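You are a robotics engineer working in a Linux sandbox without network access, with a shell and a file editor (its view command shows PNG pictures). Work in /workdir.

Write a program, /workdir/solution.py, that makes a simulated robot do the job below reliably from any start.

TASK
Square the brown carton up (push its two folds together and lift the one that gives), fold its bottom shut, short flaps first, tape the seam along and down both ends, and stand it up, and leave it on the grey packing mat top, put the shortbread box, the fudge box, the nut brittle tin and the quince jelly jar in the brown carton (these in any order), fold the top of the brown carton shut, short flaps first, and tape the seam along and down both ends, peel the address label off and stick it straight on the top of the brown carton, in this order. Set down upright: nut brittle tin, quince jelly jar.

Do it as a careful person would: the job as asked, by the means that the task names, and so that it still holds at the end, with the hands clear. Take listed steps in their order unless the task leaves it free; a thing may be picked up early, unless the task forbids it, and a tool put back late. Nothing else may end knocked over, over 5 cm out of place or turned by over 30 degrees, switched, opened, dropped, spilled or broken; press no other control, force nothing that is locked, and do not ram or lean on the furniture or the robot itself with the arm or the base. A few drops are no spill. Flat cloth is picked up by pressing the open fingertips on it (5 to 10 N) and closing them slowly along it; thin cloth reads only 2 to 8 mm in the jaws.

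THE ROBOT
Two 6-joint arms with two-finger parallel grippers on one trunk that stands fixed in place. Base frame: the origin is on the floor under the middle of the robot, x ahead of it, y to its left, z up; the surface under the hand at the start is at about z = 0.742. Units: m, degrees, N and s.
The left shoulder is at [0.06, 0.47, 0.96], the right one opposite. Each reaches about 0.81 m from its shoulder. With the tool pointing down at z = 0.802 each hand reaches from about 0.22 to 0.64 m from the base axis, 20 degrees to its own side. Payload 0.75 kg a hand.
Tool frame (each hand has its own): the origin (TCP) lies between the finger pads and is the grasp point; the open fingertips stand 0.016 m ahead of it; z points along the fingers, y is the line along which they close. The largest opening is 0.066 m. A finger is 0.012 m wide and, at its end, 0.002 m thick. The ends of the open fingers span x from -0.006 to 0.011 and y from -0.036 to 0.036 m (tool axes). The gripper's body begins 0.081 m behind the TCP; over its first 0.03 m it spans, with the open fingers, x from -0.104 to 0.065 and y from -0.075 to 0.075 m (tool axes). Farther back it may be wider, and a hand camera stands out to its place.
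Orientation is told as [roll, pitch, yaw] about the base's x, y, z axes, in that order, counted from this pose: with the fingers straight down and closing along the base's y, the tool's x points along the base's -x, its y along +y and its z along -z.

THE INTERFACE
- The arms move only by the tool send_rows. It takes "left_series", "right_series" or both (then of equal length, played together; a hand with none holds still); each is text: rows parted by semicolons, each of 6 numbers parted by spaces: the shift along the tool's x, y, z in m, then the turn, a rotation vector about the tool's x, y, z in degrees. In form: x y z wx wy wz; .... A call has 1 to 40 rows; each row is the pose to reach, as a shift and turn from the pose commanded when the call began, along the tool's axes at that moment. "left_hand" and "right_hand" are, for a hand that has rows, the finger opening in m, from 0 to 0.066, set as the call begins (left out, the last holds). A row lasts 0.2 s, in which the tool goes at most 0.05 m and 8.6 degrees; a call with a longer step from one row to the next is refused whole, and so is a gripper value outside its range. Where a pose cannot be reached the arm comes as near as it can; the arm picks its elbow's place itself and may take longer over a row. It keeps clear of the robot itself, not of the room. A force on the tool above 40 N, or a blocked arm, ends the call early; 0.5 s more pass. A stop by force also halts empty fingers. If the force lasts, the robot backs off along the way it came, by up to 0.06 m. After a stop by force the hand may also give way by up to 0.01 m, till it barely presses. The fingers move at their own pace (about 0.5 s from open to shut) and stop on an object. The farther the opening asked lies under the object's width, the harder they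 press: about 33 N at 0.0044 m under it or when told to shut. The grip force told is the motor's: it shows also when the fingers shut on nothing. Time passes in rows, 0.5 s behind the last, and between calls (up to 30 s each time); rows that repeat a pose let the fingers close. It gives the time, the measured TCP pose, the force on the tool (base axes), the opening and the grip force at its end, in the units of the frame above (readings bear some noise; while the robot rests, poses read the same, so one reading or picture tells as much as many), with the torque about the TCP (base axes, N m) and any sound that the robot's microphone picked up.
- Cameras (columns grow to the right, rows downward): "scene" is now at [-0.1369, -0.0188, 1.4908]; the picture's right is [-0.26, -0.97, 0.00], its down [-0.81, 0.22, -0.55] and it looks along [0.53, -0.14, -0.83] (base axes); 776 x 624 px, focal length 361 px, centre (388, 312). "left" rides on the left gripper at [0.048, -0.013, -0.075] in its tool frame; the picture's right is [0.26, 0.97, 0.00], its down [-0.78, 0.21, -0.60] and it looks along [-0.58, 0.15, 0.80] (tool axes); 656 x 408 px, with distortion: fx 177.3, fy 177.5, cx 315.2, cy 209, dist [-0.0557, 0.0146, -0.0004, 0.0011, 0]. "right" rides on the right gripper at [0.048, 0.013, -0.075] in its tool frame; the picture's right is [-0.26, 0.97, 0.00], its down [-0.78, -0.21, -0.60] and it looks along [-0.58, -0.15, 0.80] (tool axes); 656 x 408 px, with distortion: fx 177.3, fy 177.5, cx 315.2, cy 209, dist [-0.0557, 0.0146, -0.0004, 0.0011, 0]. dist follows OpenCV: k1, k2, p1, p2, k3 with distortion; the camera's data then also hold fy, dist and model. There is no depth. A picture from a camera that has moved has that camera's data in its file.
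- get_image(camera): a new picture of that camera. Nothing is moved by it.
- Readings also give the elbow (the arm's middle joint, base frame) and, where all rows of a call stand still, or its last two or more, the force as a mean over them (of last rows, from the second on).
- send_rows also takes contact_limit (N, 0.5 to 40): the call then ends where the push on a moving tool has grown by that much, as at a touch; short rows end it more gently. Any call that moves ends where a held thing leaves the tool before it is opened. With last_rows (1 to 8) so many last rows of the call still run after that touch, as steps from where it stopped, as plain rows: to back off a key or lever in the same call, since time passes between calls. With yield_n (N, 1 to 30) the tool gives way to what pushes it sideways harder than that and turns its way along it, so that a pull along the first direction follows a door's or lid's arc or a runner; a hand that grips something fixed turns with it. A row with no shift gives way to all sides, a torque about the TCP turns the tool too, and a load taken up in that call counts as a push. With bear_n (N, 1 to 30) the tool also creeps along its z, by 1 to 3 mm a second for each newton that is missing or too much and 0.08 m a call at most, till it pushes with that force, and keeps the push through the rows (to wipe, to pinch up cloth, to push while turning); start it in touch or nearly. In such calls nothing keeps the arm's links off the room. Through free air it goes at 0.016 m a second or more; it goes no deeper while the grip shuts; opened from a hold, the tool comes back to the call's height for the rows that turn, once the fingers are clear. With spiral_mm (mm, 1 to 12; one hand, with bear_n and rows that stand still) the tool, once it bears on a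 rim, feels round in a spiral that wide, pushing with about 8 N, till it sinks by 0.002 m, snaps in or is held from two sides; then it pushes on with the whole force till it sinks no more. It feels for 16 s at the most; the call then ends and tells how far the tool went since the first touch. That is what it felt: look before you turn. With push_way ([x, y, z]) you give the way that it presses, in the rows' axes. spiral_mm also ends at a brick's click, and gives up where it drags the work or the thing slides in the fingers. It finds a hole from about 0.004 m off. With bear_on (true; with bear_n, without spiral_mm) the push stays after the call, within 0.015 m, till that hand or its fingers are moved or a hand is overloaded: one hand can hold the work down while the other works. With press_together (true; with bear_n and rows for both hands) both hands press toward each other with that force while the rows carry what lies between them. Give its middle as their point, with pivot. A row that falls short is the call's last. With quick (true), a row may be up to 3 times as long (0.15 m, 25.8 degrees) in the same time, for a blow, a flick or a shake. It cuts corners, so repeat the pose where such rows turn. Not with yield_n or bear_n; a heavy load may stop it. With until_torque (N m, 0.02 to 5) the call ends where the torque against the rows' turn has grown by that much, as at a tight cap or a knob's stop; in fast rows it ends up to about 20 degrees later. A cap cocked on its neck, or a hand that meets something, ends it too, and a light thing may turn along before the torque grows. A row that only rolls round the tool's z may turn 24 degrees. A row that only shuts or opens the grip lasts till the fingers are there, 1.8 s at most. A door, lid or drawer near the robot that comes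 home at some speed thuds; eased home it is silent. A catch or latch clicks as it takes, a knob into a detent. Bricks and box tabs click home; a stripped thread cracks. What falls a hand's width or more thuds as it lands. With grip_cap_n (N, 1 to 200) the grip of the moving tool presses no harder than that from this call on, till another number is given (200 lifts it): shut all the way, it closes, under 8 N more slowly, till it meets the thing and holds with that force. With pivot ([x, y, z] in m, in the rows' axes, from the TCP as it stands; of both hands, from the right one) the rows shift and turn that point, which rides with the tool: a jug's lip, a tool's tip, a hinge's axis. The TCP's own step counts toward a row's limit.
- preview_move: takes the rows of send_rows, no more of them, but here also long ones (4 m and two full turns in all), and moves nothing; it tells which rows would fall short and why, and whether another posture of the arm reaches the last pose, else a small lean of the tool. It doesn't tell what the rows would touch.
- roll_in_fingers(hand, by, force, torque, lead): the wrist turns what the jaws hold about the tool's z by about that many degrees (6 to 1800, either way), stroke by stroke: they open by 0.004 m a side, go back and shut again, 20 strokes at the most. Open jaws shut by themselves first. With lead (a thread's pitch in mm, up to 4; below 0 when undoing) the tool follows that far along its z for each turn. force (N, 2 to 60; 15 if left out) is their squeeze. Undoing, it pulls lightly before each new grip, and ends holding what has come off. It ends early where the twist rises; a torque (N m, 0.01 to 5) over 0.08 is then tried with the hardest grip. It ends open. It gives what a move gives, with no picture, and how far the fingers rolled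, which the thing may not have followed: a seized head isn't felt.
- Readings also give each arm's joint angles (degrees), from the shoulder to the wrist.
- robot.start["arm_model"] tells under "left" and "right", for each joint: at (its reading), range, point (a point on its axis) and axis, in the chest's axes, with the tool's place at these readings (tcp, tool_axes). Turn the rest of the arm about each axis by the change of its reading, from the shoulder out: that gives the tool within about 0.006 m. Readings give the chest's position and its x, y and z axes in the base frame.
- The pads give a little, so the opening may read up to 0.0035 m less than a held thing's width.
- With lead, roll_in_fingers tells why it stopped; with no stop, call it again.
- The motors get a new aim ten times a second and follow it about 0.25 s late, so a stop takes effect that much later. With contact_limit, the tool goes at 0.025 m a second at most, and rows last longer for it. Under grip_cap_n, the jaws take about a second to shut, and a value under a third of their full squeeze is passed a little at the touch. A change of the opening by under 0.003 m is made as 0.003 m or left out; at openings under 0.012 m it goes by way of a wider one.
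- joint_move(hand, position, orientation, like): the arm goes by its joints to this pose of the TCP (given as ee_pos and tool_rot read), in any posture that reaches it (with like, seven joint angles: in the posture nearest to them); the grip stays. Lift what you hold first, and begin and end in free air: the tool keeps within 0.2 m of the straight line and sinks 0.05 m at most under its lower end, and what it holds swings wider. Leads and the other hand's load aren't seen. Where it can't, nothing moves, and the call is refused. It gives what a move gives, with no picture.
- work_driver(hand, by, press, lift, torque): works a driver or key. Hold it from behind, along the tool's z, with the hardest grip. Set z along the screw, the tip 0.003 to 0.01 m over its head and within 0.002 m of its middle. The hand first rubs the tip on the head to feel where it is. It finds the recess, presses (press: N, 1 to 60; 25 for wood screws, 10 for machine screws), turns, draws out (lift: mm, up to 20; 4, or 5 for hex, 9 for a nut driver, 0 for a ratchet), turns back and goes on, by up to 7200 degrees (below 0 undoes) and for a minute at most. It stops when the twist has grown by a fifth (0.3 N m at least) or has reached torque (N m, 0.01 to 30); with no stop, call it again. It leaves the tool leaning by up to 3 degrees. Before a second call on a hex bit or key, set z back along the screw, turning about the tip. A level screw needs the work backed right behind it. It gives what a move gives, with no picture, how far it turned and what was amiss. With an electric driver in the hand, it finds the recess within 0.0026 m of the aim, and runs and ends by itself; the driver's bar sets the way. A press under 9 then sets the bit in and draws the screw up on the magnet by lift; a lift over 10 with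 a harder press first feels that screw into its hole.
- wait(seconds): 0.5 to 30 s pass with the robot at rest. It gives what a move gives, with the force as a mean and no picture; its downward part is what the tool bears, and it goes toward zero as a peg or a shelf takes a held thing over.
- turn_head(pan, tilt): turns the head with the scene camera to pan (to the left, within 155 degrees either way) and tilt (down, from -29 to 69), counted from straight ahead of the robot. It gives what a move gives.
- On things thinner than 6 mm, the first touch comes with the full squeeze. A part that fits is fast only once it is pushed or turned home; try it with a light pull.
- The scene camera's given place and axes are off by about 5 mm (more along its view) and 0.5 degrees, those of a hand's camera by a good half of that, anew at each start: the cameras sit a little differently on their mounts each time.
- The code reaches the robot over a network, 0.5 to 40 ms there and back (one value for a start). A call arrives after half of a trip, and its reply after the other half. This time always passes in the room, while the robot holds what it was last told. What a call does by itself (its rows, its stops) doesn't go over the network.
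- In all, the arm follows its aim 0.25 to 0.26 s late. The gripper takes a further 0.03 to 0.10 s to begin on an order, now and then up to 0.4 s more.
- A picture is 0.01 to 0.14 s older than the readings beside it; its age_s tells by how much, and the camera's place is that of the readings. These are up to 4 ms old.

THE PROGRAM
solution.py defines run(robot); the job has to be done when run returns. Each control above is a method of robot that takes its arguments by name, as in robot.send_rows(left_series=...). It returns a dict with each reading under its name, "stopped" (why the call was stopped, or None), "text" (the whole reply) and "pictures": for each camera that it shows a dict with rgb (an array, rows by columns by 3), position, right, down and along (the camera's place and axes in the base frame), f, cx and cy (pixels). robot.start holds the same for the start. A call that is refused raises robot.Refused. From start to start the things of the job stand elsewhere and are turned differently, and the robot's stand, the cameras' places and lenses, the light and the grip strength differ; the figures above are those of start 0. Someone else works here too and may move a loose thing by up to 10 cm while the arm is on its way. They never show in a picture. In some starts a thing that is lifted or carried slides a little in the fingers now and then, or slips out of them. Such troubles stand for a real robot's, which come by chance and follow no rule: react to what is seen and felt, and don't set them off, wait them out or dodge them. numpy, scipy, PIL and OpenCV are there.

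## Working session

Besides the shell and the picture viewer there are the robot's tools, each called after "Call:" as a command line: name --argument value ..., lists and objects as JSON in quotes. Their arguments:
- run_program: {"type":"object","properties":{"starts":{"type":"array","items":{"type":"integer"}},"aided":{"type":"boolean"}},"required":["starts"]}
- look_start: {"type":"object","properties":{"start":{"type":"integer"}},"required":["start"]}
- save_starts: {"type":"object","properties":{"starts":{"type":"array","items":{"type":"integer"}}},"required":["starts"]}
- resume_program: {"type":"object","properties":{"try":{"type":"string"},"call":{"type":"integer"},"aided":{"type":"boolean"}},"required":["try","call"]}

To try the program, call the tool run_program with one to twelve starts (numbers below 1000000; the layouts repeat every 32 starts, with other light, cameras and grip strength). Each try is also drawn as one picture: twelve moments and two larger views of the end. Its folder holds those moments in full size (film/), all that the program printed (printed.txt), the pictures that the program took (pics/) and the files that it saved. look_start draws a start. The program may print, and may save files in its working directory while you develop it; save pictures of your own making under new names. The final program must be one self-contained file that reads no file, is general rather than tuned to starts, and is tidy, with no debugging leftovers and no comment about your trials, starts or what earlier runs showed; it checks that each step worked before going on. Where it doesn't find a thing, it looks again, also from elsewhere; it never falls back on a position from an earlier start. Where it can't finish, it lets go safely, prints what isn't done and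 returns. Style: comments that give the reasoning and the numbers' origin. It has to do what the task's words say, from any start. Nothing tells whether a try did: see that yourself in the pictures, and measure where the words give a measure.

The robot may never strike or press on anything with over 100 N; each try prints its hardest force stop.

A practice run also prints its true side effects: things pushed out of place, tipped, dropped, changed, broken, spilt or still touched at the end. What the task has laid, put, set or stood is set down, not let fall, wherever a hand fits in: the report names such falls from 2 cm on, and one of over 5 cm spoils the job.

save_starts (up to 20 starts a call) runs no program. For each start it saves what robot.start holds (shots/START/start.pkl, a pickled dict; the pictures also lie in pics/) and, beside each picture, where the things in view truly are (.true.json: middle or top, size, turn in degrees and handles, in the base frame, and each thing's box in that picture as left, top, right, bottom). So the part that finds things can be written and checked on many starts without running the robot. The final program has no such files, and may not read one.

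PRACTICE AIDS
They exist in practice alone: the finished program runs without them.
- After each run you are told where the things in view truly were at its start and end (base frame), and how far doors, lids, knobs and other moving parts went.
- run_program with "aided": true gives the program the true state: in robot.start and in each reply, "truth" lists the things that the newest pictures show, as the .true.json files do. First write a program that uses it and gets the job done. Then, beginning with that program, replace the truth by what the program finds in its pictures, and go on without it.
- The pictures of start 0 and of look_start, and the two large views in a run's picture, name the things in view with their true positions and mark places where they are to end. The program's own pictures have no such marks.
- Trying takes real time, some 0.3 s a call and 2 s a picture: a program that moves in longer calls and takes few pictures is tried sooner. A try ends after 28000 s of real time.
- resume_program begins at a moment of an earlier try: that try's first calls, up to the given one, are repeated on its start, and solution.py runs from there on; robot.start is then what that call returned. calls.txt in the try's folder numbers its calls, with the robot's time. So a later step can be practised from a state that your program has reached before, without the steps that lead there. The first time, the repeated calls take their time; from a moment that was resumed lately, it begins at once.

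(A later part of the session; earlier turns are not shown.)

```bash
cd /workdir; sed -n 421,845p dev/steps.py
```

```text
        plans[hand] = b.choose(hand, fold_a_short_flap, product((30, 40), (0, 12, -12) if b.packed else (0,), (180, 0)), [carton.folded(135, 1, 3), *others], enough=8)
    return plans


def fold_short_flaps(b):
    route = take_positions(b, plan_short_folds(b), b.carton.folded(75, 1, 3))
    b.move_both(route[1:3], {hand: 0.04 for hand in HANDS}); show(b, 'beside')
    b.move_both(route[3:9], step=0.008); show(b, 'half')
    b.move_both(route[9:-2], step=0.008); show(b, 'over')
    b.wait(3)
    b.move_both(route[-2:], step=0.02)
    finish(b)


def plan_crease(b, i):
    """The right hand's jaws come down astride a short wall; the inner finger takes the half-folded flap along."""
    carton = b.carton
    hinge, along, out = carton.flap(i)[0], *carton.wall(i)[1:]

    def crease_a_flap(lean, side):
        R = tool(along * side * sin(lean) - EZ * cos(lean), out, along * side)
        point = hinge - 0.008 * out + along * side * (0.015 + 0.001 * lean)
        return [put(point + height * EZ, R, fingertip()) for height in (0.1, 0.05, -0.03)]
    return {"right": b.choose("right", crease_a_flap, product((10, 20, 28), (1, -1)), [carton.folded(150, 1, 3)], enough=8)}


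def crease(b, i):
    """Short flaps that stand above level jam the long ones. Squeezed flat against its wall, a flap springs back only to 104 degrees."""
    route = take_positions(b, plan_crease(b, i), b.carton.folded(104, i))
    b.move_both(route[1:2], {"right": 0.06})
    b.settle("right")
    b.move_both(route[2:], step=0.008); show(b, 'in')
    for width in (0.036, 0.018, 0.0):
        b.grip("right", width)
    b.wait(2); show(b, 'creased')
    both_boards = 0.005 < b.opening("right") < 0.013 or FAKE
    b.grip("right", 0.02)
    b.grip("right", 0.05)
    b.move_both(route[:1], step=0.02)
    finish(b)
    if not both_boards:
        raise Stuck("the jaws missed the short flap")


def plan_long_fold(b, hand, also=()):
    carton = b.carton
    i = carton.side_of((0, 2), hand)
    first = carton.flaps[i]

    def fold_a_long_flap(turned, tilt, roll):
        def at(angle, out=0.0):
            R = aim(heading(-carton.wall(i)[2]) + turned, np.interp(angle, (-55, 0), (tilt + 17, tilt)), roll)
            return on_flap(carton, i, angle, R, out)
        away = backed(at(first, 0.012), 0.04)
        return ([raised(away, 0.06), away, at(first, 0.012)] + [at(angle) for angle in np.linspace(first, 90, 9)]
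                + [at(60, 0.005), raised(backed(at(60), 0.05), 0.03)])
    return b.choose(hand, fold_a_long_flap, product((0, 20, -20, 40, -40), (55, 45), (180, 0)), [carton.folded(90, 0, 1, 2, 3), *also], enough=15)


def plan_hold(b, also=()):
    """The left hand presses both long flaps down near the robot's end, a finger either side of the seam.

    Later it makes way for the tape gun and presses on the lid's left edge instead.
    """
    top, seam = b.carton.lid()

    def hold_both_flaps(turned, tilt, roll):
        astride, beside = aim(heading(seam) + 180 - turned, tilt, roll), aim(heading(seam) + 120, 55, roll)
        stops = ((astride, 0.06, 0, 0.09, 0), (astride, 0.06, 0, 0.05, 0), (astride, 0.06, 0, 0.02, 6), (astride, 0.06, 0, 0, 17),
                 (astride, 0.06, 0, 0.03, 0), (astride, 0.06, 0.09, 0.06, 0),
                 (beside, 0, 0.09, 0.05, 0), (beside, 0, 0.055, 0.02, 0), (beside, 0, 0.055, 0, 0), (beside, 0, 0.055, 0, 14))
        return [pushing(put(top + s * seam + left * np.cross(seam, EZ) + z * EZ, R, fingertip()), -force * EZ) for R, s, left, z, force in stops]
    return b.choose("left", hold_both_flaps, product((35, 45, 55), (50, 42, 35), (180, 0)), [b.carton.folded(90, 0, 1, 2, 3), *also], enough=8)


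def hold_shut(b, plan):
    """Gives the rest of the hand's route."""
    b.begin("left", plan)
    b.move("left", plan.route[1], jaws=0.066)
    b.settle("left")
    b.move("left", *plan.route[2:4], step=0.008); show(b, 'holding')
    return plan.route[4:]


def plan_long_folds(b):
    left = plan_long_fold(b, "left")
    return {"left": left, "right": plan_long_fold(b, "right", [other_hand(left.route[11][:2])])}


def fold_long_flaps(b):
    """Both at once and face to face, so that the empty carton stays put. They spring back to about 50 degrees.

    A flap that fell behind would only push the carton away, so the left arm, which is soft this way, is made to keep pace.
    """
    route = take_positions(b, plan_long_folds(b), b.carton.folded(50, 0, 2))
    b.move_both(route[1:3], {hand: 0.0 for hand in HANDS})
    b.settle(*HANDS)
    for poses in route[3:9]:
        b.move_both([poses], step=0.008)
        b.settle("left", within=0.008)
    show(b, 'half')
    b.move_both(route[9:-2], step=0.008); show(b, 'shut')
    b.wait(5)
    b.move_both(route[-2:], step=0.02)
    finish(b)


def plan_closing(b):
    """The goods leave no room to crease the top's short flaps, so the open right hand is wedged in
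    between them, holding both down with its fingers' flanks until the left long flap has caught them.
    """
    carton, plans = b.carton, plan_long_folds(b)
    inward = -carton.wall(carton.side_of((0, 2), "right"))[2]

    def hold_both_short_flaps(tilt, roll):
        low = put(carton.centre - 0.03 * inward + (HINGE[1] - 0.024) * EZ, aim(heading(inward), tilt, roll), fingertip())
        return [raised(low, 0.14), raised(low, 0.06), low]

    plans["hold"] = plan_hold(b, [other_hand(plans["right"].route[-3][:2])])
    if carton.flaps[[0, 2]].max() < 25:
        left_hand = other_hand(*[pose[:2] for pose in plans["left"].route[6:10]])
        plans["wedge"] = b.choose("right", hold_both_short_flaps, product((18, 14, 22), (0, 180)), [carton, left_hand])
    return plans


def close_top(b):
    """One long flap after the other. Ends with the left hand holding them shut, and gives the rest of its route."""
    plans = plan_closing(b)
    left, right, wedge = plans["left"].route, plans["right"].route, plans.get("wedge")
    take_positions(b, {"left": plans["left"], "right": wedge or plans["right"]}, b.carton.folded(45, 0, 2).folded(85, 1, 3))
    b.move("left", *left[1:3], jaws=0.0)
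    if wedge:
        b.move("right", wedge.route[1], jaws=0.066)
        b.settle("right")
        b.move("right", wedge.route[2], step=0.006); show(b, 'wedge')
    b.move("left", *left[3:10], step=0.008); show(b, 'left')
    if b.lag("left") @ np.cross(b.carton.lid()[1], EZ) > 0.025:
        b.move("left", *left[9:1:-1], step=0.015)
        raise Stuck("a long flap jams")
    if wedge:
        b.move("right", wedge.route[0], jaws=0.04)
    b.move("left", *left[10:12], step=0.008); show(b, 'left')
    b.begin("right", plans["right"])
    b.move("right", *right[1:3], jaws=0.0)
    b.move("right", *right[3:12], step=0.008); show(b, 'right')
    b.wait(3)
    b.move("left", *left[-2:], step=0.02)
    b.carton = b.carton.folded(90, 0, 1, 2, 3)
    rest = hold_shut(b, plans["hold"])
    b.move("right", *right[-2:], step=0.02)
    park(b, "right")
    return rest


# ---------------------------------------------------------------- taping

GUN_HOLD = (GUN_GRIP, aim(0, -17, 180))  # the tool in the gun's frame


def handle_grip(gun, roll):
    return placed(gun.frame(), (GUN_GRIP, aim(0, 0, roll)))


def grip_handle(b, roll):
    above = raised(handle_grip(whereabouts(b, "tape gun"), roll), 0.11)
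    b.jump("right", *above, like=solve_joints("right", *above))
    b.move("right", raised(above, -0.03), jaws=0.066)
    gun = b.things["tape gun"] = recheck(b, "right", b.things["tape gun"])
    b.move("right", raised(handle_grip(gun, roll), 0.04), jaws=0.045)
    b.settle("right")
    b.move("right", handle_grip(gun, roll), step=0.015)
    b.settle("right")
    b.grip("right", 0.0); show(b, 'grip')
    if not 0.017 < b.opening("right") < 0.028 and not FAKE:
        raise Stuck("the right hand missed the tape gun's handle")
    return gun


def let_go_of_gun(b, gun):
    b.holding = False
    b.grip("right", 0.045)
    b.shift("right", 0.1 * EZ)
    b.things["tape gun"] = gun


def shift_gun(b, to):
    """Slide and turn the gun on the table."""
    gun = grip_handle(b, 0)
    b.move("right", *[handle_grip(gun.at(*at), 0) for at in np.linspace((*gun.foot[:2], gun.yaw), (*to.foot[:2], gun.yaw + wrap(to.yaw - gun.yaw)), 5)], step=0.01)
    let_go_of_gun(b, to)


def ready_gun(b):
    """The roll has to lie on the camera's side of the hand; the wrist reaches that only with the gun near and turned to the left."""
    gun = whereabouts(b, "tape gun")
    handy = heading(handle_grip(gun, 0)[0] - SHOULDER["right"]) + 24
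    if wrap(handy - gun.yaw) > 3 or gun.foot[0] > 0.55:
        shift_gun(b, gun.at(min(gun.foot[0], 0.54), gun.foot[1], max(handy, wrap(gun.yaw))))
        park(b, "right")


def gun_swing(gun):
    """The hand's way up from the table: the heavy roll stays behind and comes to hang under the fingers."""
    p, R = handle_grip(gun, 180)
    return [(p + 0.2 * sin(a) * EZ + 0.1 * (1 - cos(a)) * flat(gun.yaw), R) for a in range(0, 91, 15)]


# With the fingers pointing up, the gun swings back until its roll rests on a finger, which is a hold that repeats.
GUN_POSTURES = np.array([(-25, 10, 70, 0, 90, 80), (-25, 10, 85, 0, 40, 0), (-25, 10, 90, 0, -15, 0), (-25, 10, 90, 0, -85, 0), (-10, 10, 90, 0, -35, 0)], float)


def take_gun(b):
    gun = grip_handle(b, 180)
    del b.things["tape gun"]
    b.holding = True
    b.move("right", *gun_swing(gun), step=0.02)
    b.shift("right", 0.08 * EZ)
    for q in GUN_POSTURES:
        b.by_joints("right", q)
    return gun


def lay_gun(b, gun):
    for q in GUN_POSTURES[2::-1]:
        b.by_joints("right", q)
    route = gun_swing(gun)[-2::-1]
    b.jump("right", *raised(route[0], 0.06), like=solve_joints("right", *route[-1]))
    b.move("right", *route, step=0.015); show(b, 'gun down')
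    let_go_of_gun(b, gun)
    park(b, "right")


def tape_stations(last_rake):
    """The roller's way up the far wall, along the seam toward the robot and down the near wall, in six parts.

    Each station is (along the seam, above the lid, rake, push along the seam, push upward). The tape
    takes from about 6 N on. The rakes keep the roll, the blade and the hand off the carton.
    """
    edge, r = LONG / 2 + BOARD, ROLLER_RADIUS
    wall = edge + r
    return ([(-wall - 0.04, 0.05, 105, 0, 0), (-wall - 0.012, -0.05, 118, 0, 0)],
            [(-wall, -0.05, 118, 4, 1)] + [(-wall, z, 118, 8, 2) for z in (-0.05, -0.035, -0.02, -0.005)]
            + [(-wall - 0.004, 0.004, 116, 0, 0), (-edge - 0.006, r + 0.006, 105, 0, 0), (-edge + 0.008, r + 0.006, 62, 0, 0)],
            [(-edge + 0.008, r, 62, 0.5, -6)] + [(s, r, 62, 1, -10) for s in np.linspace(-edge + 0.008, -0.03, 4)],
            [(s, r, np.interp(s, (-0.03, 0.1), (62, 40)), 1, -10) for s in (0, 0.03, 0.06, 0.085, edge - 0.006)],
            [(edge, r + 0.004, last_rake, 0, 0), (wall + 0.008, r + 0.004, last_rake, 0, 0), (wall + 0.006, -0.006, last_rake, 0, 0),
             (wall, -0.006, last_rake, -4, 0), (wall, -0.008, last_rake, -8, 0)] + [(wall, z, last_rake, -8, -2) for z in (-0.02, -0.035, -0.05)],
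            [(wall + 0.01, -0.05, last_rake + 6, 0, 0), (edge + 0.05, 0, 45, 0, 0), (edge + 0.06, 0.07, 45, 0, 0)])


def gun_at(carton, hold, s, z, rake, along, up):
    """The hand's pose for a station; `rake` is how far the handle is raised from the way of travel."""
    top, seam = carton.lid()
    force = along * seam + up * EZ
    x, y = -seam * cos(rake) - EZ * sin(rake), EZ * cos(rake) - seam * sin(rake)
    p, R = put(top + s * seam + z * EZ, np.column_stack([x, y, np.cross(x, y)]), ROLLER)
    across = R @ unit(np.cross(ROLLER - GUN_GRIP, EZ))
    give = np.interp(force @ across, (-7, -4, 4, 7), (-0.014, -0.004, 0.004, 0.014))  # the handle rocks between the narrow fingers
    return pushing(placed((p + give * across, R), hold), force, relative(hold, (ROLLER, np.eye(3)))[0])


def see_hold(b, hold):
    """The gun's hold as it would be with nothing pushing on it."""
    view = look(b, "right")
    view.pose = relative(b.pose("right"), view.pose)
    (p, R), match = find_hold(view, hold)
    note('hold', b, view, (p, R), match)
    if match < 0.5:
        raise Stuck("the tape gun is not in the hand as it should be")
    return p, R @ rz(heading(R[0]))


def plan_taping(b):
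    def tape_the_seam(last_rake):
        return [gun_at(b.carton, GUN_HOLD, *station) for part in tape_stations(last_rake) for station in part]
    return {"right": b.choose("right", tape_the_seam, product((36, 29, 22)), [b.carton], enough=4)}


def tape_seam(b, helping):
    """One strip over the shut end. The left hand holds it, and goes on along `helping` once half the strip is stuck."""
    carton, plan = b.carton, plan_taping(b)["right"]
    (top, seam), parts = carton.lid(), tape_stations(*plan.option)
    gun, hold, last = take_gun(b), GUN_HOLD, None

    def roll(stations, in_the_air=False):
        # The gun shifts in the fingers with every push, so the hand's camera keeps track of it.
        nonlocal hold, last
        for last in stations:
            b.move("right", gun_at(carton, hold, *last), step=0.006 if any(last[3:]) else 0.012, swing=4)
            if in_the_air:
                b.settle("right", within=0.002)  # the arm sags by a centimetre and more under the gun
            hold = see_hold(b, hold); note('station', b, carton, hold, last)
            if np.linalg.norm(b.lag("right")) > 0.04:
                raise Stuck("the tape gun has caught on the carton")

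    def tear_off():
        b.shift("right", 0.12 * np.cross(EZ, seam))

    try:
        hold = see_hold(b, hold)
        b.jump("right", *gun_at(carton, hold, *parts[0][0])[:2], like=plan.posture)
        roll(parts[0], in_the_air=True)
        roll(parts[1] + parts[2])
        b.move("left", helping[0], step=0.01)
        b.move("left", helping[1])
        roll(parts[3])
        # The light carton would slide from the push on its near wall.
        b.move("left", *helping[2:4], jaws=0.0)
        b.move("left", *helping[4:], step=0.005); show(b, 'pressed')
        roll(parts[4])
        b.move("right", *[gun_at(carton, hold, *station) for station in parts[5]])
        tear_off(); show(b, 'torn')
        b.move("left", helping[3], helping[2])
    except Stuck as trouble:
        log('TAPE', trouble)
        if b.opening("right") > 0.015:
            if last:
                b.move("right", gun_at(carton, GUN_HOLD, 1.25 * last[0], 0.09, np.clip(last[2], 45, 105), 0, 0), step=0.02)
                tear_off()
            lay_gun(b, gun)
        raise
    lay_gun(b, gun)
    b.carton, b.expected = carton.folded(45, 0, 2), carton
    finish(b)


# ---------------------------------------------------------------- turning the carton over

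def plan_steering(b, target):
    """The squared carton slides to `target` caged at two opposite corners between the open fingers."""
    carton, plans = b.carton, {}
    way = [(pose.centre, pose.R) for pose in (carton, target)]
    first = max(range(4), key=lambda i: unit(carton.corner(i) - carton.centre) @ flat(105))
    for hand, i in (("left", first), ("right", first + 2)):
        inward, diagonal = carton.yaw + 45 + 90 * i, unit(carton.centre - carton.corner(i))

        def steer_the_carton(tilt, turned):
            R = aim(inward + turned, tilt)
            beside, on = (relative(way[0], put(carton.corner(i) + depth * flat(inward) + 0.01 * EZ, R, fingertip())) for depth in (-0.015, 0.02))
            return ([raised(placed(way[0], beside), 0.14), placed(way[0], beside), placed(way[0], on)]
                    + [pushing(placed(frame, on), 4 * frame[1] @ carton.R.T @ diagonal) for frame in way]
                    + [placed(way[1], beside), raised(placed(way[1], beside), 0.14)])
        plans[hand] = b.choose(hand, steer_the_carton, product((50, 60, 40, 70), (0, 10, -10)), [carton, target])
    return plans


def steer(b, target):
    if b.carton.is_near(target, 0.008, 3):
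        return
    route = take_positions(b, plan_steering(b, target), target)
    b.move_both(route[1:2], {hand: 0.05 for hand in HANDS})
    b.move_both(route[2:-2], step=0.007, swing=2); show(b, 'steered')
    b.move_both(route[-2:-1], step=0.01)
    b.move_both(route[-1:])
    finish(b)


def tumbled(carton):
    """The carton a quarter turn on, its shut end away from the robot."""
    across = carton.wall(carton.side_of((0, 2), "left"))[2]
    return carton.but(R=turn(90 * across) @ carton.R).grounded()


def plan_tumble(b):
    """Both hands' fingertips clamp the long walls and roll the carton over."""
    carton, end, plans = b.carton, tumbled(b.carton), {}
    across = carton.wall(carton.side_of((0, 2), "left"))[2]
    near = np.cross(EZ, across)
    way = [(pose.centre, pose.R) for pose in (carton, *turning(carton, end, 0.012), end)]
    for hand, out in (("left", across), ("right", -across)):
        # Fingertips hold on a wall only while they lie about level, so they lean 12 degrees at most.
        def roll_the_carton(lean, phase, roll):
            side = EZ * cos(phase) + near * sin(phase)
            R = tool(-out * cos(lean) - side * sin(lean), np.cross(out, side), out) @ rz(roll)
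            middle = carton.centre + 0.005 * EZ + 0.02 * near + out * (SHORT / 2 + BOARD)
            beside, on = (relative(way[0], put(middle + out * gap, R, fingertip())) for gap in (0.02, 0.001))
            return ([raised(placed(way[0], beside), 0.13), placed(way[0], beside), placed(way[0], on)]
                    + [pushing(placed(frame, on), -8 * frame[1] @ carton.R.T @ out) for frame in way]
                    + [placed(way[-1], beside), raised(placed(way[-1], beside), 0.13)])
        plans[hand] = b.choose(hand, roll_the_carton, product((12, 4), (45, 65, 25, 90), (0, 180)))
    return plans


def tumble(b):
    route = take_positions(b, plan_tumble(b), tumbled(b.carton))
    b.move_both(route[1:2], {hand: 0.04 for hand in HANDS})
    b.settle(*HANDS)
    b.move_both(route[2:4], step=0.006); show(b, 'clamped')
    b.move_both(route[4:-3], step=0.012, swing=4); show(b, 'over')
    b.move_both(route[-3:-2], step=0.004); show(b, 'down')
    b.move_both(route[-2:-1], step=0.008)
    b.move_both(route[-1:])
    finish(b)


def plan_spreading(b, flaps):
    """Two facing flaps are bent outward at once, so that the light carton does not tip. From 98 degrees they return to 54."""
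    carton, plans = b.carton, {}
    for hand in HANDS:
        i = carton.side_of(flaps, hand)
        first = carton.flaps[i]

        def spread_a_flap(tilt, turned, roll):
            R = aim(heading(carton.flap(i)[0] - SHOULDER[hand]) + turned, tilt, roll)

            def at(angle, gap=0.0):
                hinge, way, normal = carton.flap(i, angle)
                lever = np.interp(-angle, (0, 45, 90), (0.064, 0.05, 0.044))
                torque = 0 if gap else (0.007, 0.005)[i % 2] * (first - angle)  # N m a degree, as felt
                return pushing(put(hinge + way * lever - normal * (0.005 + gap), R, fingertip()), normal * torque / lever)
            return ([raised(at(first, 0.02), 0.06), at(first, 0.02)] + [at(angle) for angle in np.linspace(first, -98, 7)]
                    + [at(angle, 0.005) for angle in (-70, -45)] + [raised(at(-45, 0.005), 0.1)])
        others = [other_hand(*[pose[:2] for pose in plans["left"].route[1:3]])] if plans else []
        plans[hand] = b.choose(hand, spread_a_flap, product((15, 25, 35), (0, 40, -40), (0, 180, 90, -90)), [carton.folded(-98, *flaps), *others])
    return plans


def spread(b, flaps):
    route = take_positions(b, plan_spreading(b, flaps), b.carton.folded(-54, *flaps))
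    b.move_both(route[1:2], {hand: 0.0 for hand in HANDS})
    b.settle(*HANDS)
    b.move_both(route[2:-3], step=0.008); show(b, 'out')
    b.wait(1)
    b.move_both(route[-3:], step=0.015)
    finish(b)
```

```bash
cd /workdir; cat dev/main.py dev/pack.py
```

```text
# ---------------------------------------------------------------- the job
# Each stage starts from what was last seen, so it can simply be run again after a mishap.
# The places and turns that are tried first are those where both wrists have the most room.

def survey(b):
    if b.mat is None:
        calibrate(b)
    b.carton = lying(*b.mat[:2], -90, 2)
    b.expected = see_carton(b, *[b.carton.moved(*b.mat[:2], yaw) for yaw in (-115, -65)])
    see_things(b, *SIZES)
    for name in SIZES:
        whereabouts(b, name)
    b.gun_home = b.things["tape gun"]


def clear_the_mat(b):
    """Goods before or behind the mat would be out of reach behind the standing carton, and those close beside it in its way."""
    spread_out = on_end(0.45, -0.14, -20, legs=0).folded(-54, 0, 1, 2, 3)

    def harmless(thing):
        return thing.foot[1] > b.mat[1] + 0.2 and gap_to(thing, [spread_out]) > 0.012

    for name in GOODS:
        if not harmless(whereabouts(b, name)):
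            move_aside(b, b.things[name], harmless)


def on_its_flaps(b):
    return places(b, on_end(0, 0, -90, 90), 0.46, -0.13, (-95, -105, -115))


def open_up(b):
    def plan_standing_up(trial):
        return plan_carry(supposing(trial, opened(trial.carton)), on_end(0.45, min(-0.16, trial.carton.centre[1]), -110, 90), [2], ["right"])

    for _ in range(4):
        if b.carton.skew > 80:
            return
        place = best_place(b, [b.carton] + places(b, b.carton, 0.48, -0.13, (-110, -102, -118, -94)), plan_opening, plan_standing_up)
        if place.is_near(b.carton, 0.015, 5):
            open_flat(b)
        else:
            drag_flat(b, place)
    if b.carton.skew < 80:
        raise Stuck("the carton does not stay square")


def stand_on_flaps(b):
    if not b.carton.upright:
        place = best_place(b, [place.but(skew=b.carton.skew) for place in on_its_flaps(b)], plan_short_folds, lambda trial: plan_carry(b, trial.carton, [2]))
        carry(b, place, plan_carry(b, place, [2]))
    if not b.carton.upright:
        raise Stuck("the carton does not stand")


def short_flaps(b):
    if b.carton.flaps[[1, 3]].min() < 50:
        slide(b, best_place(b, [b.carton] + places(b, b.carton, 0.46, -0.1, (-90, -100, -80)), plan_short_folds))
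        fold_short_flaps(b)
    if b.carton.flaps[[1, 3]].min() < 50:
        raise Stuck("a short flap still stands open")


def steer_for(b, options, *planners):
    steer(b, best_place(b, options, *planners, lambda trial: {} if trial.carton is b.carton else plan_steering(b, trial.carton)))


def plan_taping_when_shut(b):
    return {"left": plan_hold(b), **plan_taping(supposing(b, b.carton.folded(90, 0, 1, 2, 3)))}


def hold_for_taping(b):
    steer_for(b, [b.carton] + places(b, b.carton, 0.45, -0.11, (-28, -20, -36)), plan_taping_when_shut)
    return hold_shut(b, plan_hold(b))


def tape_down(b, helping):
    shut = b.carton = b.carton.folded(90, 0, 1, 2, 3)
    if see_carton(b, shut.folded(45, 0, 2), shut.folded(0, 0, 2)).flaps[[0, 2]].min() < 75:
        raise Stuck("a long flap is not held down")
    b.carton = b.carton.folded(90, 0, 1, 2, 3)
    tape_seam(b, helping); snap(b, 'taped', 'scene'); peer(b)
    if b.carton.flaps[[0, 2]].min() < 75:
        raise Stuck("the tape does not hold the flaps")


def shut_bottom(b):
    ready_gun(b)
    if b.carton.flaps[[0, 2]].min() < 42:
        planners = [plan_long_folds, plan_taping_when_shut, lambda trial: plan_crease(trial, 1), lambda trial: plan_crease(trial, 3)]
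        place = best_place(b, [b.carton] + places(b, b.carton, 0.45, -0.11, (-20, -28, -12)), *planners)
        slide(b, place, (0, 2))
        for i in (1, 3):
            if b.carton.flaps[i] < 92 and b.carton.flaps[[0, 2]].max() < 25:
                crease(b, i)
        slide(b, best_place(b, [b.carton, b.carton.moved(*place.centre[:2], place.yaw)], *planners[:2]), (0, 2))
        fold_long_flaps(b)
    if b.carton.flaps[[0, 2]].min() < 40:
        raise Stuck("a long flap still stands open")
    tape_down(b, hold_for_taping(b))


def shut_top(b):
    ready_gun(b)
    if b.carton.flaps[[0, 2]].min() > 75:
        return tape_down(b, hold_for_taping(b))
    slide(b, best_place(b, [b.carton] + places(b, b.carton, 0.45, -0.11, (-30, -38, -22)), plan_closing, plan_taping_when_shut), (0, 2))
    return tape_down(b, close_top(b))


def turn_over(b):
    if b.carton.upright and b.carton.flaps[0] > 45:
        steer_for(b, [b.carton] + places(b, b.carton, 0.45, -0.11, (-12, -5, -20)), plan_tumble)
        tumble(b)
    if not b.carton.upright:
        if b.carton.flaps[0] > 45:
            b.carton = b.expected = b.carton.from_other_end()
        flaps = [i for i in range(4) if b.carton.wall(i)[2][2] > -0.5]
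        standing = b.carton.but(R=turn(90 * np.cross(b.carton.R[:, 2], EZ)) @ b.carton.R).grounded()
        place = best_place(b, places(b, standing, 0.45, -0.13, (-20, -30, -10)), lambda trial: plan_carry(b, trial.carton, flaps),
                           lambda trial: plan_spreading(trial, (1, 3)))
        carry(b, place, plan_carry(b, place, flaps))
    if not b.carton.upright or b.carton.flaps[0] > 45:
        raise Stuck("the carton does not stand on its bottom")


def spread_flaps(b):
    for flaps in ((1, 3), (0, 2)):
        if b.carton.flaps[list(flaps)].max() > -30:
            slide(b, best_place(b, [b.carton] + places(b, b.carton, 0.45, -0.13, (-20, -30, -10)), lambda trial: plan_spreading(trial, flaps)))
            spread(b, flaps)


def pack(b):
    if not b.packed:
        slide(b, b.carton.moved(b.mat[0] - 0.01, np.clip(-0.25, b.mat[1] - 0.095, b.mat[1] + 0.095), -15))
    see_things(b, *[name for name in GOODS if name not in b.packed])
    for _ in range(4 * len(GOODS)):
        if len(b.packed) == len(GOODS):
            snap(b, 'packed', 'scene')
            return
        pack_one(b)
    raise Stuck("the goods do not get into the carton")


def on_mat(b, carton):
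    return (np.abs((np.array([carton.corner(i) for i in range(4)]) - (*b.mat[:2], 0)) @ rz(b.mat[2]))[:, :2] < MAT_HALF - BOARD).all()


def label(b):
    options = [b.carton] + places(b, b.carton, b.mat[0], -0.13, (-25, -15, -35))
    steer_for(b, [place for place in options if on_mat(b, place)], plan_labelling)
    plans = plan_labelling(b)
    peel_label(b, plans["peel"])
    stick_label(b, plans); snap(b, 'labelled', 'scene')


def tidy_up(b):
    see_things(b, "tape gun")
    gun = whereabouts(b, "tape gun")
    if np.linalg.norm(gun.foot - b.gun_home.foot) > 0.015 or abs(wrap(gun.yaw - b.gun_home.yaw)) > 10:
        shift_gun(b, b.gun_home)
    park(b, *HANDS)


STAGES = (("find everything", survey), ("make room", clear_the_mat), ("square the carton up", open_up),
          ("stand it bottom up", stand_on_flaps),
          ("fold the bottom's short flaps", short_flaps), ("shut and tape the bottom", shut_bottom),
          ("stand it on its bottom", turn_over), ("open its top", spread_flaps), ("pack the goods", pack),
          ("fold the top's short flaps", short_flaps), ("shut and tape the top", shut_top),
          ("stick the label on", label), ("put the tape gun back", tidy_up))


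GOES = 6


def recover(b):
    withdraw(b)
    if b.carton:
        expected = b.expected or b.carton
        b.expected = see_carton(b, expected, b.carton.but(flaps=(b.carton.flaps + expected.flaps) / 2))
        see_things(b, *[name for name in SIZES if name not in b.packed])


def work_at(b, what, stage):
    """Several goes at a stage, each after a fresh look at everything; whether one of them worked."""
    for go in range(GOES):
        try:
            if go:
                recover(b)
            stage(b)
            return True
        except (Stuck, b.robot.Refused) as trouble:
            print("Could not %s: %s." % (what, trouble)); log('STUCK', b.robot.n, what, str(trouble)[:150]); snap(b, 'stuck', 'scene')
    return False


def run(robot):
    b = Body(robot)
    for done, (what, stage) in enumerate(STAGES):
        if not work_at(b, what, stage):
            print("Not done: %s." % ", ".join(what for what, _ in STAGES[done:]))
            try:
                withdraw(b)
            except (Stuck, robot.Refused) as trouble:
                print("The arms stay where they are: %s." % trouble)
            return
    print("The carton is packed, taped and labelled.")


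# ---------------------------------------------------------------- packing

def transfer(thing, over, target, pick, drop, tilt, roll, lean):
    """The hand's route, with the thing's foot as high as `over` on the way; up there the fingers may lean more."""
    start, end = thing.grasp(pick, tilt, roll), target.grasp(drop, tilt, roll)
    up = [(raised(pose, over - at.foot[2])[0], aim(azimuth, tilt + lean, roll)) for pose, at, azimuth in ((start, thing, pick), (end, target, drop))]
    return [up[0], raised(start, 0.05), start, raised(start, 0.05), *up, raised(end, 0.07), end, raised(end, 0.07), up[1]]


# The heights to clear (the goods, the carton's flaps), and the fingers' tilts to try.
INTO_CARTON, ON_TABLE = ([0.91], (8, 0, 16, 24)), ((0.825, 0.93), (8, 20, 32, 45))


def plan_move(b, hand, thing, targets, heights, tilts):
    """A plan that takes a thing to one of these places; None if there is none."""
    obstacles = [b.carton, *b.around(thing.name), *contents(b)]

    def fits(pose, opening):
        return (overreach(hand, *pose) < 0 and finger_room([pose], opening, obstacles) > 0.003
                and rate_route(hand, [pose], obstacles, least=3)[1] is not None)

    def options():
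        for tilt, roll in product(tilts, (0, 180)):
            picks = [a for a in thing.azimuths(hand) if fits(thing.grasp(a, tilt, roll), 0.066)]
            for target in targets if picks else ():
                drops = [a for a in target.azimuths(hand) if fits(target.grasp(a, tilt, roll), thing.size[1] + 0.006)]
                yield from product([thing], heights, [target], picks[:2], drops[:2], [tilt], [roll], (0, 18))

    try:
        return choose(hand, transfer, options(), obstacles, 8, 1)
    except NoWay:
        return None


def move_thing(b, hand, plan):
    thing, over, target, pick, *posture = plan.option
    log('move', hand, thing.name, thing.foot, target.foot, pick, posture)
    b.begin(hand, plan)
    b.move(hand, raised(plan.route[1], 0.02), jaws=0.066)
    found = recheck(b, hand, thing)
    route = transfer(found, over, target, pick + found.yaw - thing.yaw, *posture)
    b.move(hand, raised(route[2], 0.035))
    b.settle(hand); show(b, 'above', thing)
    b.move(hand, route[2], step=0.015)
    b.grip(hand, 0.0); show(b, 'grip', thing)

    def in_hand():
        return abs(b.opening(hand) - thing.size[1] + 0.002) < 0.006 or FAKE

    def lower(rest):
        """Down until the thing stands; how far above `rest` that is."""
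        b.settle(hand); show(b, 'over', thing)
        b.move(hand, raised(rest, 0.02), step=0.015)
        for _ in range(2):  # the joints' friction may pass for a touch once
            b.move(hand, raised(rest, -0.004), step=0.004, contact_limit=10); show(b, 'down', thing)
            above = b.pose(hand)[0][2] - rest[0][2]
            if above < 0.005:
                break
        return above

    if not in_hand():
        raise Stuck("the %s hand missed the %s" % (hand, thing.name))
    b.holding = True
    del b.things[thing.name]
    try:
        b.move(hand, *route[3:7], step=0.025)
        if lower(route[7]) > 0.012:
            raise Stuck("the %s does not go down into its place" % thing.name)
    except Stuck:
        if in_hand():
            b.move(hand, raised(b.goal(hand), max(0, route[4][0][2] - b.goal(hand)[0][2])), route[4], route[3], step=0.025)
            lower(route[2])
        raise
    b.holding = False
    b.grip(hand, thing.size[1] + 0.007)
    b.move(hand, *route[8:], step=0.02); show(b, 'free', thing)
    return target


def slot(carton, name, count):
    """The place in the carton for the first or second box or can.

    The cans stand on the bare floor between the short flaps; the boxes lie across on those flaps, which slope by 11 degrees.
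    """
    yaw = wrap(carton.yaw, 180)
    x, y, floor, lean = (((0, -0.026, BOARD, 0), (0, 0.038, BOARD, 0)) if blank(name).round
                         else ((0.066, 0, 2 * BOARD, -11), (-0.066, 0, 2 * BOARD, 11)))[count]
    return Thing(name, *(carton.centre + rz(yaw) @ vec(x, y, 0))[:2], yaw + 90, MAT + floor, lean)


def contents(b):
    return [slot(b.carton, name, count) for name, count in b.packed.items()]


def free_slots(b, name):
    taken = [count for other, count in b.packed.items() if blank(other).round == blank(name).round]
    return {slot(b.carton, name, count): count for count in (0, 1) if count not in taken}


def free_spots(b, thing):
    """Places on the table for a thing, clear of all else and of the edges (0.19 before and 0.45 left of the mat's middle)."""
    spots = [thing.at(x, y, heading(vec(x, y, 0) - SHOULDER["right"]) + turned)
             for x in b.mat[0] + np.arange(-0.145, 0.2, 0.02) for y in b.mat[1] + np.arange(0, 0.42, 0.02)
             for turned in ((0,) if thing.round else (15, 45, -15, -60))]
    solids = [b.carton, *b.around(thing.name)]
    return [spot for spot in spots if spot.rim()[:, 0].min() > b.mat[0] - 0.185 and spot.rim()[:, 1].max() < b.mat[1] + 0.44
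            and all(solid(spot.rim() + z * EZ).min() > 0.018 for solid in solids for z in (0.01, 0.11, 0.15))]


def set_down(b, thing, spots):
    """Bring a thing to the first of these spots that a hand can get it to; False if there is none."""
    for spot, hand in ((spot, hand) for spot in spots for hand in HANDS):
        if plan := plan_move(b, hand, thing, [spot], *ON_TABLE):
            b.things[thing.name] = move_thing(b, hand, plan)
            park(b, hand)
            see_things(b, thing.name)
            return True
    return False


def move_aside(b, thing, harmless=bool):
    """Bring a thing to the left of the mat, the farther the better."""
    spots = [spot for spot in free_spots(b, thing) if spot.foot[1] > b.mat[1] + 0.24 and spot.foot[0] < b.mat[0] + 0.1]
    set_down(b, thing, filter(harmless, sorted(spots, key=lambda spot: -spot.foot[1])))


def pack_one(b):
    """One thing goes into the carton, or to a spot from which the right hand can take it there."""
    loose = [whereabouts(b, name) for name in GOODS if name not in b.packed]
    # The boxes go in first: the taller cans would leave the fingers no room beside them.
    due = [thing for thing in loose if not thing.round] or loose
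    for thing, hand in product(due, ("right", "left")):
        slots = free_slots(b, thing.name)
        if plan := plan_move(b, hand, thing, slots, *INTO_CARTON):
            b.packed[thing.name] = slots[move_thing(b, hand, plan)]
            b.expected = b.carton
            return finish(b)
    crowding = [thing for thing in loose if thing not in due and min(box(thing.rim()).min() for box in due) < 0.03]
    for thing in due + crowding:
        spots = sorted(free_spots(b, thing), key=lambda spot: np.linalg.norm(spot.foot[:2] - (0.2, 0)))[:40]
        if set_down(b, thing, (spot for spot in spots if plan_move(b, "right", spot, free_slots(b, thing.name), *INTO_CARTON))):
            return None
    raise NoWay("no hand can bring the %s to the carton" % due[0].name)


# ---------------------------------------------------------------- the label

BITE = 0.012  # how far the fingertips reach over the label's end


def label_grip(yaw, slope, turned, side):
    """Tool axes for pinching a label's end that points along `yaw` and `slope` downward; the fingers cross it by `turned`."""
    return rz(yaw) @ ry(slope) @ edgewise(turned, 90, side)


def peeling(feeder, steepest, turned, least, side):
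    """The left hand pinches the overhanging end and lifts it at 45 degrees; the fingers slope with it as far as the wrist can."""
    along = flat(feeder.yaw)
    bar = feeder.label() - (LABEL[0] / 2 - OVERHANG) * along

    def at(peeled, angle):
        free = OVERHANG - BITE + peeled
        point = bar + (peeled - free * cos(angle)) * along + free * sin(angle) * EZ
        return put(point, label_grip(feeder.yaw, np.clip(angle, least, steepest), turned, side), fingertip())
    start = at(0, 0)
    return ([raised(backed(start, 0.05), 0.06), backed(start, 0.04), start, at(0, 20)]
            + [at(peeled, min(45, 25 + 1000 * peeled)) for peeled in np.arange(0.01, 0.111, 0.02)] + [raised(at(0.11, 45), 0.04)])


def label_spot(carton):
    """On the lid's left half, lengthwise."""
    top, seam = carton.lid()
    return top + 0.03 * np.cross(seam, EZ), seam


def plan_labelling(b):
    """The label is lowered free end first, and the right hand dabs it on before the left lets go."""
    middle, seam = label_spot(b.carton)
    free = LABEL[0] - BITE
    peel = choose("left", peeling, product([whereabouts(b, "label feeder")], (45, 30, 18), (0, -20, 20), (12, 17), (1, -1)), [b.carton, *b.around()], enough=5)

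    def lay_the_label(slope):
        def at(angle):
            point = middle + (free * cos(angle) - LABEL[0] / 2) * seam + (free * sin(angle) + 0.003) * EZ
            return put(point, label_grip(heading(-seam), slope - 0.3 * angle, peel.option[2], peel.option[4]), fingertip())
        return [raised(at(28), 0.05)] + [at(angle) for angle in (28, 22, 15, 8, 0)] + [backed(at(0), 0.04), raised(backed(at(0), 0.06), 0.08)]

    def dab_the_label(turned, tilt, roll):
        R = aim(heading(-seam) + 90 - turned, tilt, roll)
        return [put(middle + s * seam + z * EZ, R, fingertip()) for s in (-0.045, 0.045) for z in (0.1, 0)]

    return {"peel": peel, "lay": b.choose("left", lay_the_label, product((28, 22, 34)), [b.carton], enough=8),
            "dab": b.choose("right", dab_the_label, product((0, 15, -15), (25, 40), (0, 180)), [b.carton], enough=8)}


def peel_label(b, plan):
    feeder, *posture = plan.option
    b.begin("left", plan)
    b.grip("left", 0.066)
    route = peeling(recheck(b, "left", feeder), *posture)
    b.move("left", route[1], jaws=0.03)
    b.settle("left")
    b.move("left", route[2], step=0.01)
    b.settle("left"); show(b, 'astride', 'address label')
    b.grip("left", 0.0)
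    b.move("left", *route[3:], step=0.005, swing=3); show(b, 'peeled', 'address label'); snap(b, 'peeled', 'left', 'scene')


def stick_label(b, plans):
    middle, seam = label_spot(b.carton)
    route, R = plans["lay"].route, plans["dab"].route[0][1]

    def dab(*spots):
        for s in spots:
            pose = put(middle + s * seam, R, fingertip())
            b.move("right", raised(pose, 0.012), jaws=0.04)
            b.move("right", pose, pushing(pose, -8 * EZ), step=0.005)
            b.move("right", raised(pose, 0.012))

    take_positions(b, {"left": plans["lay"], "right": plans["dab"]}, b.carton)
    b.settle("left"); show(b, 'over', 'address label')
    b.move("left", *route[1:6], step=0.005); show(b, 'laid', 'address label')
    dab(-0.04, -0.02)
    b.grip("left", 0.008)
    b.move("left", route[6], step=0.006)
    b.move("left", route[7])
    dab(0, 0.022, 0.045)
    b.shift("right", 0.1 * EZ)
    finish(b); show(b, 'stuck', 'address label')
```

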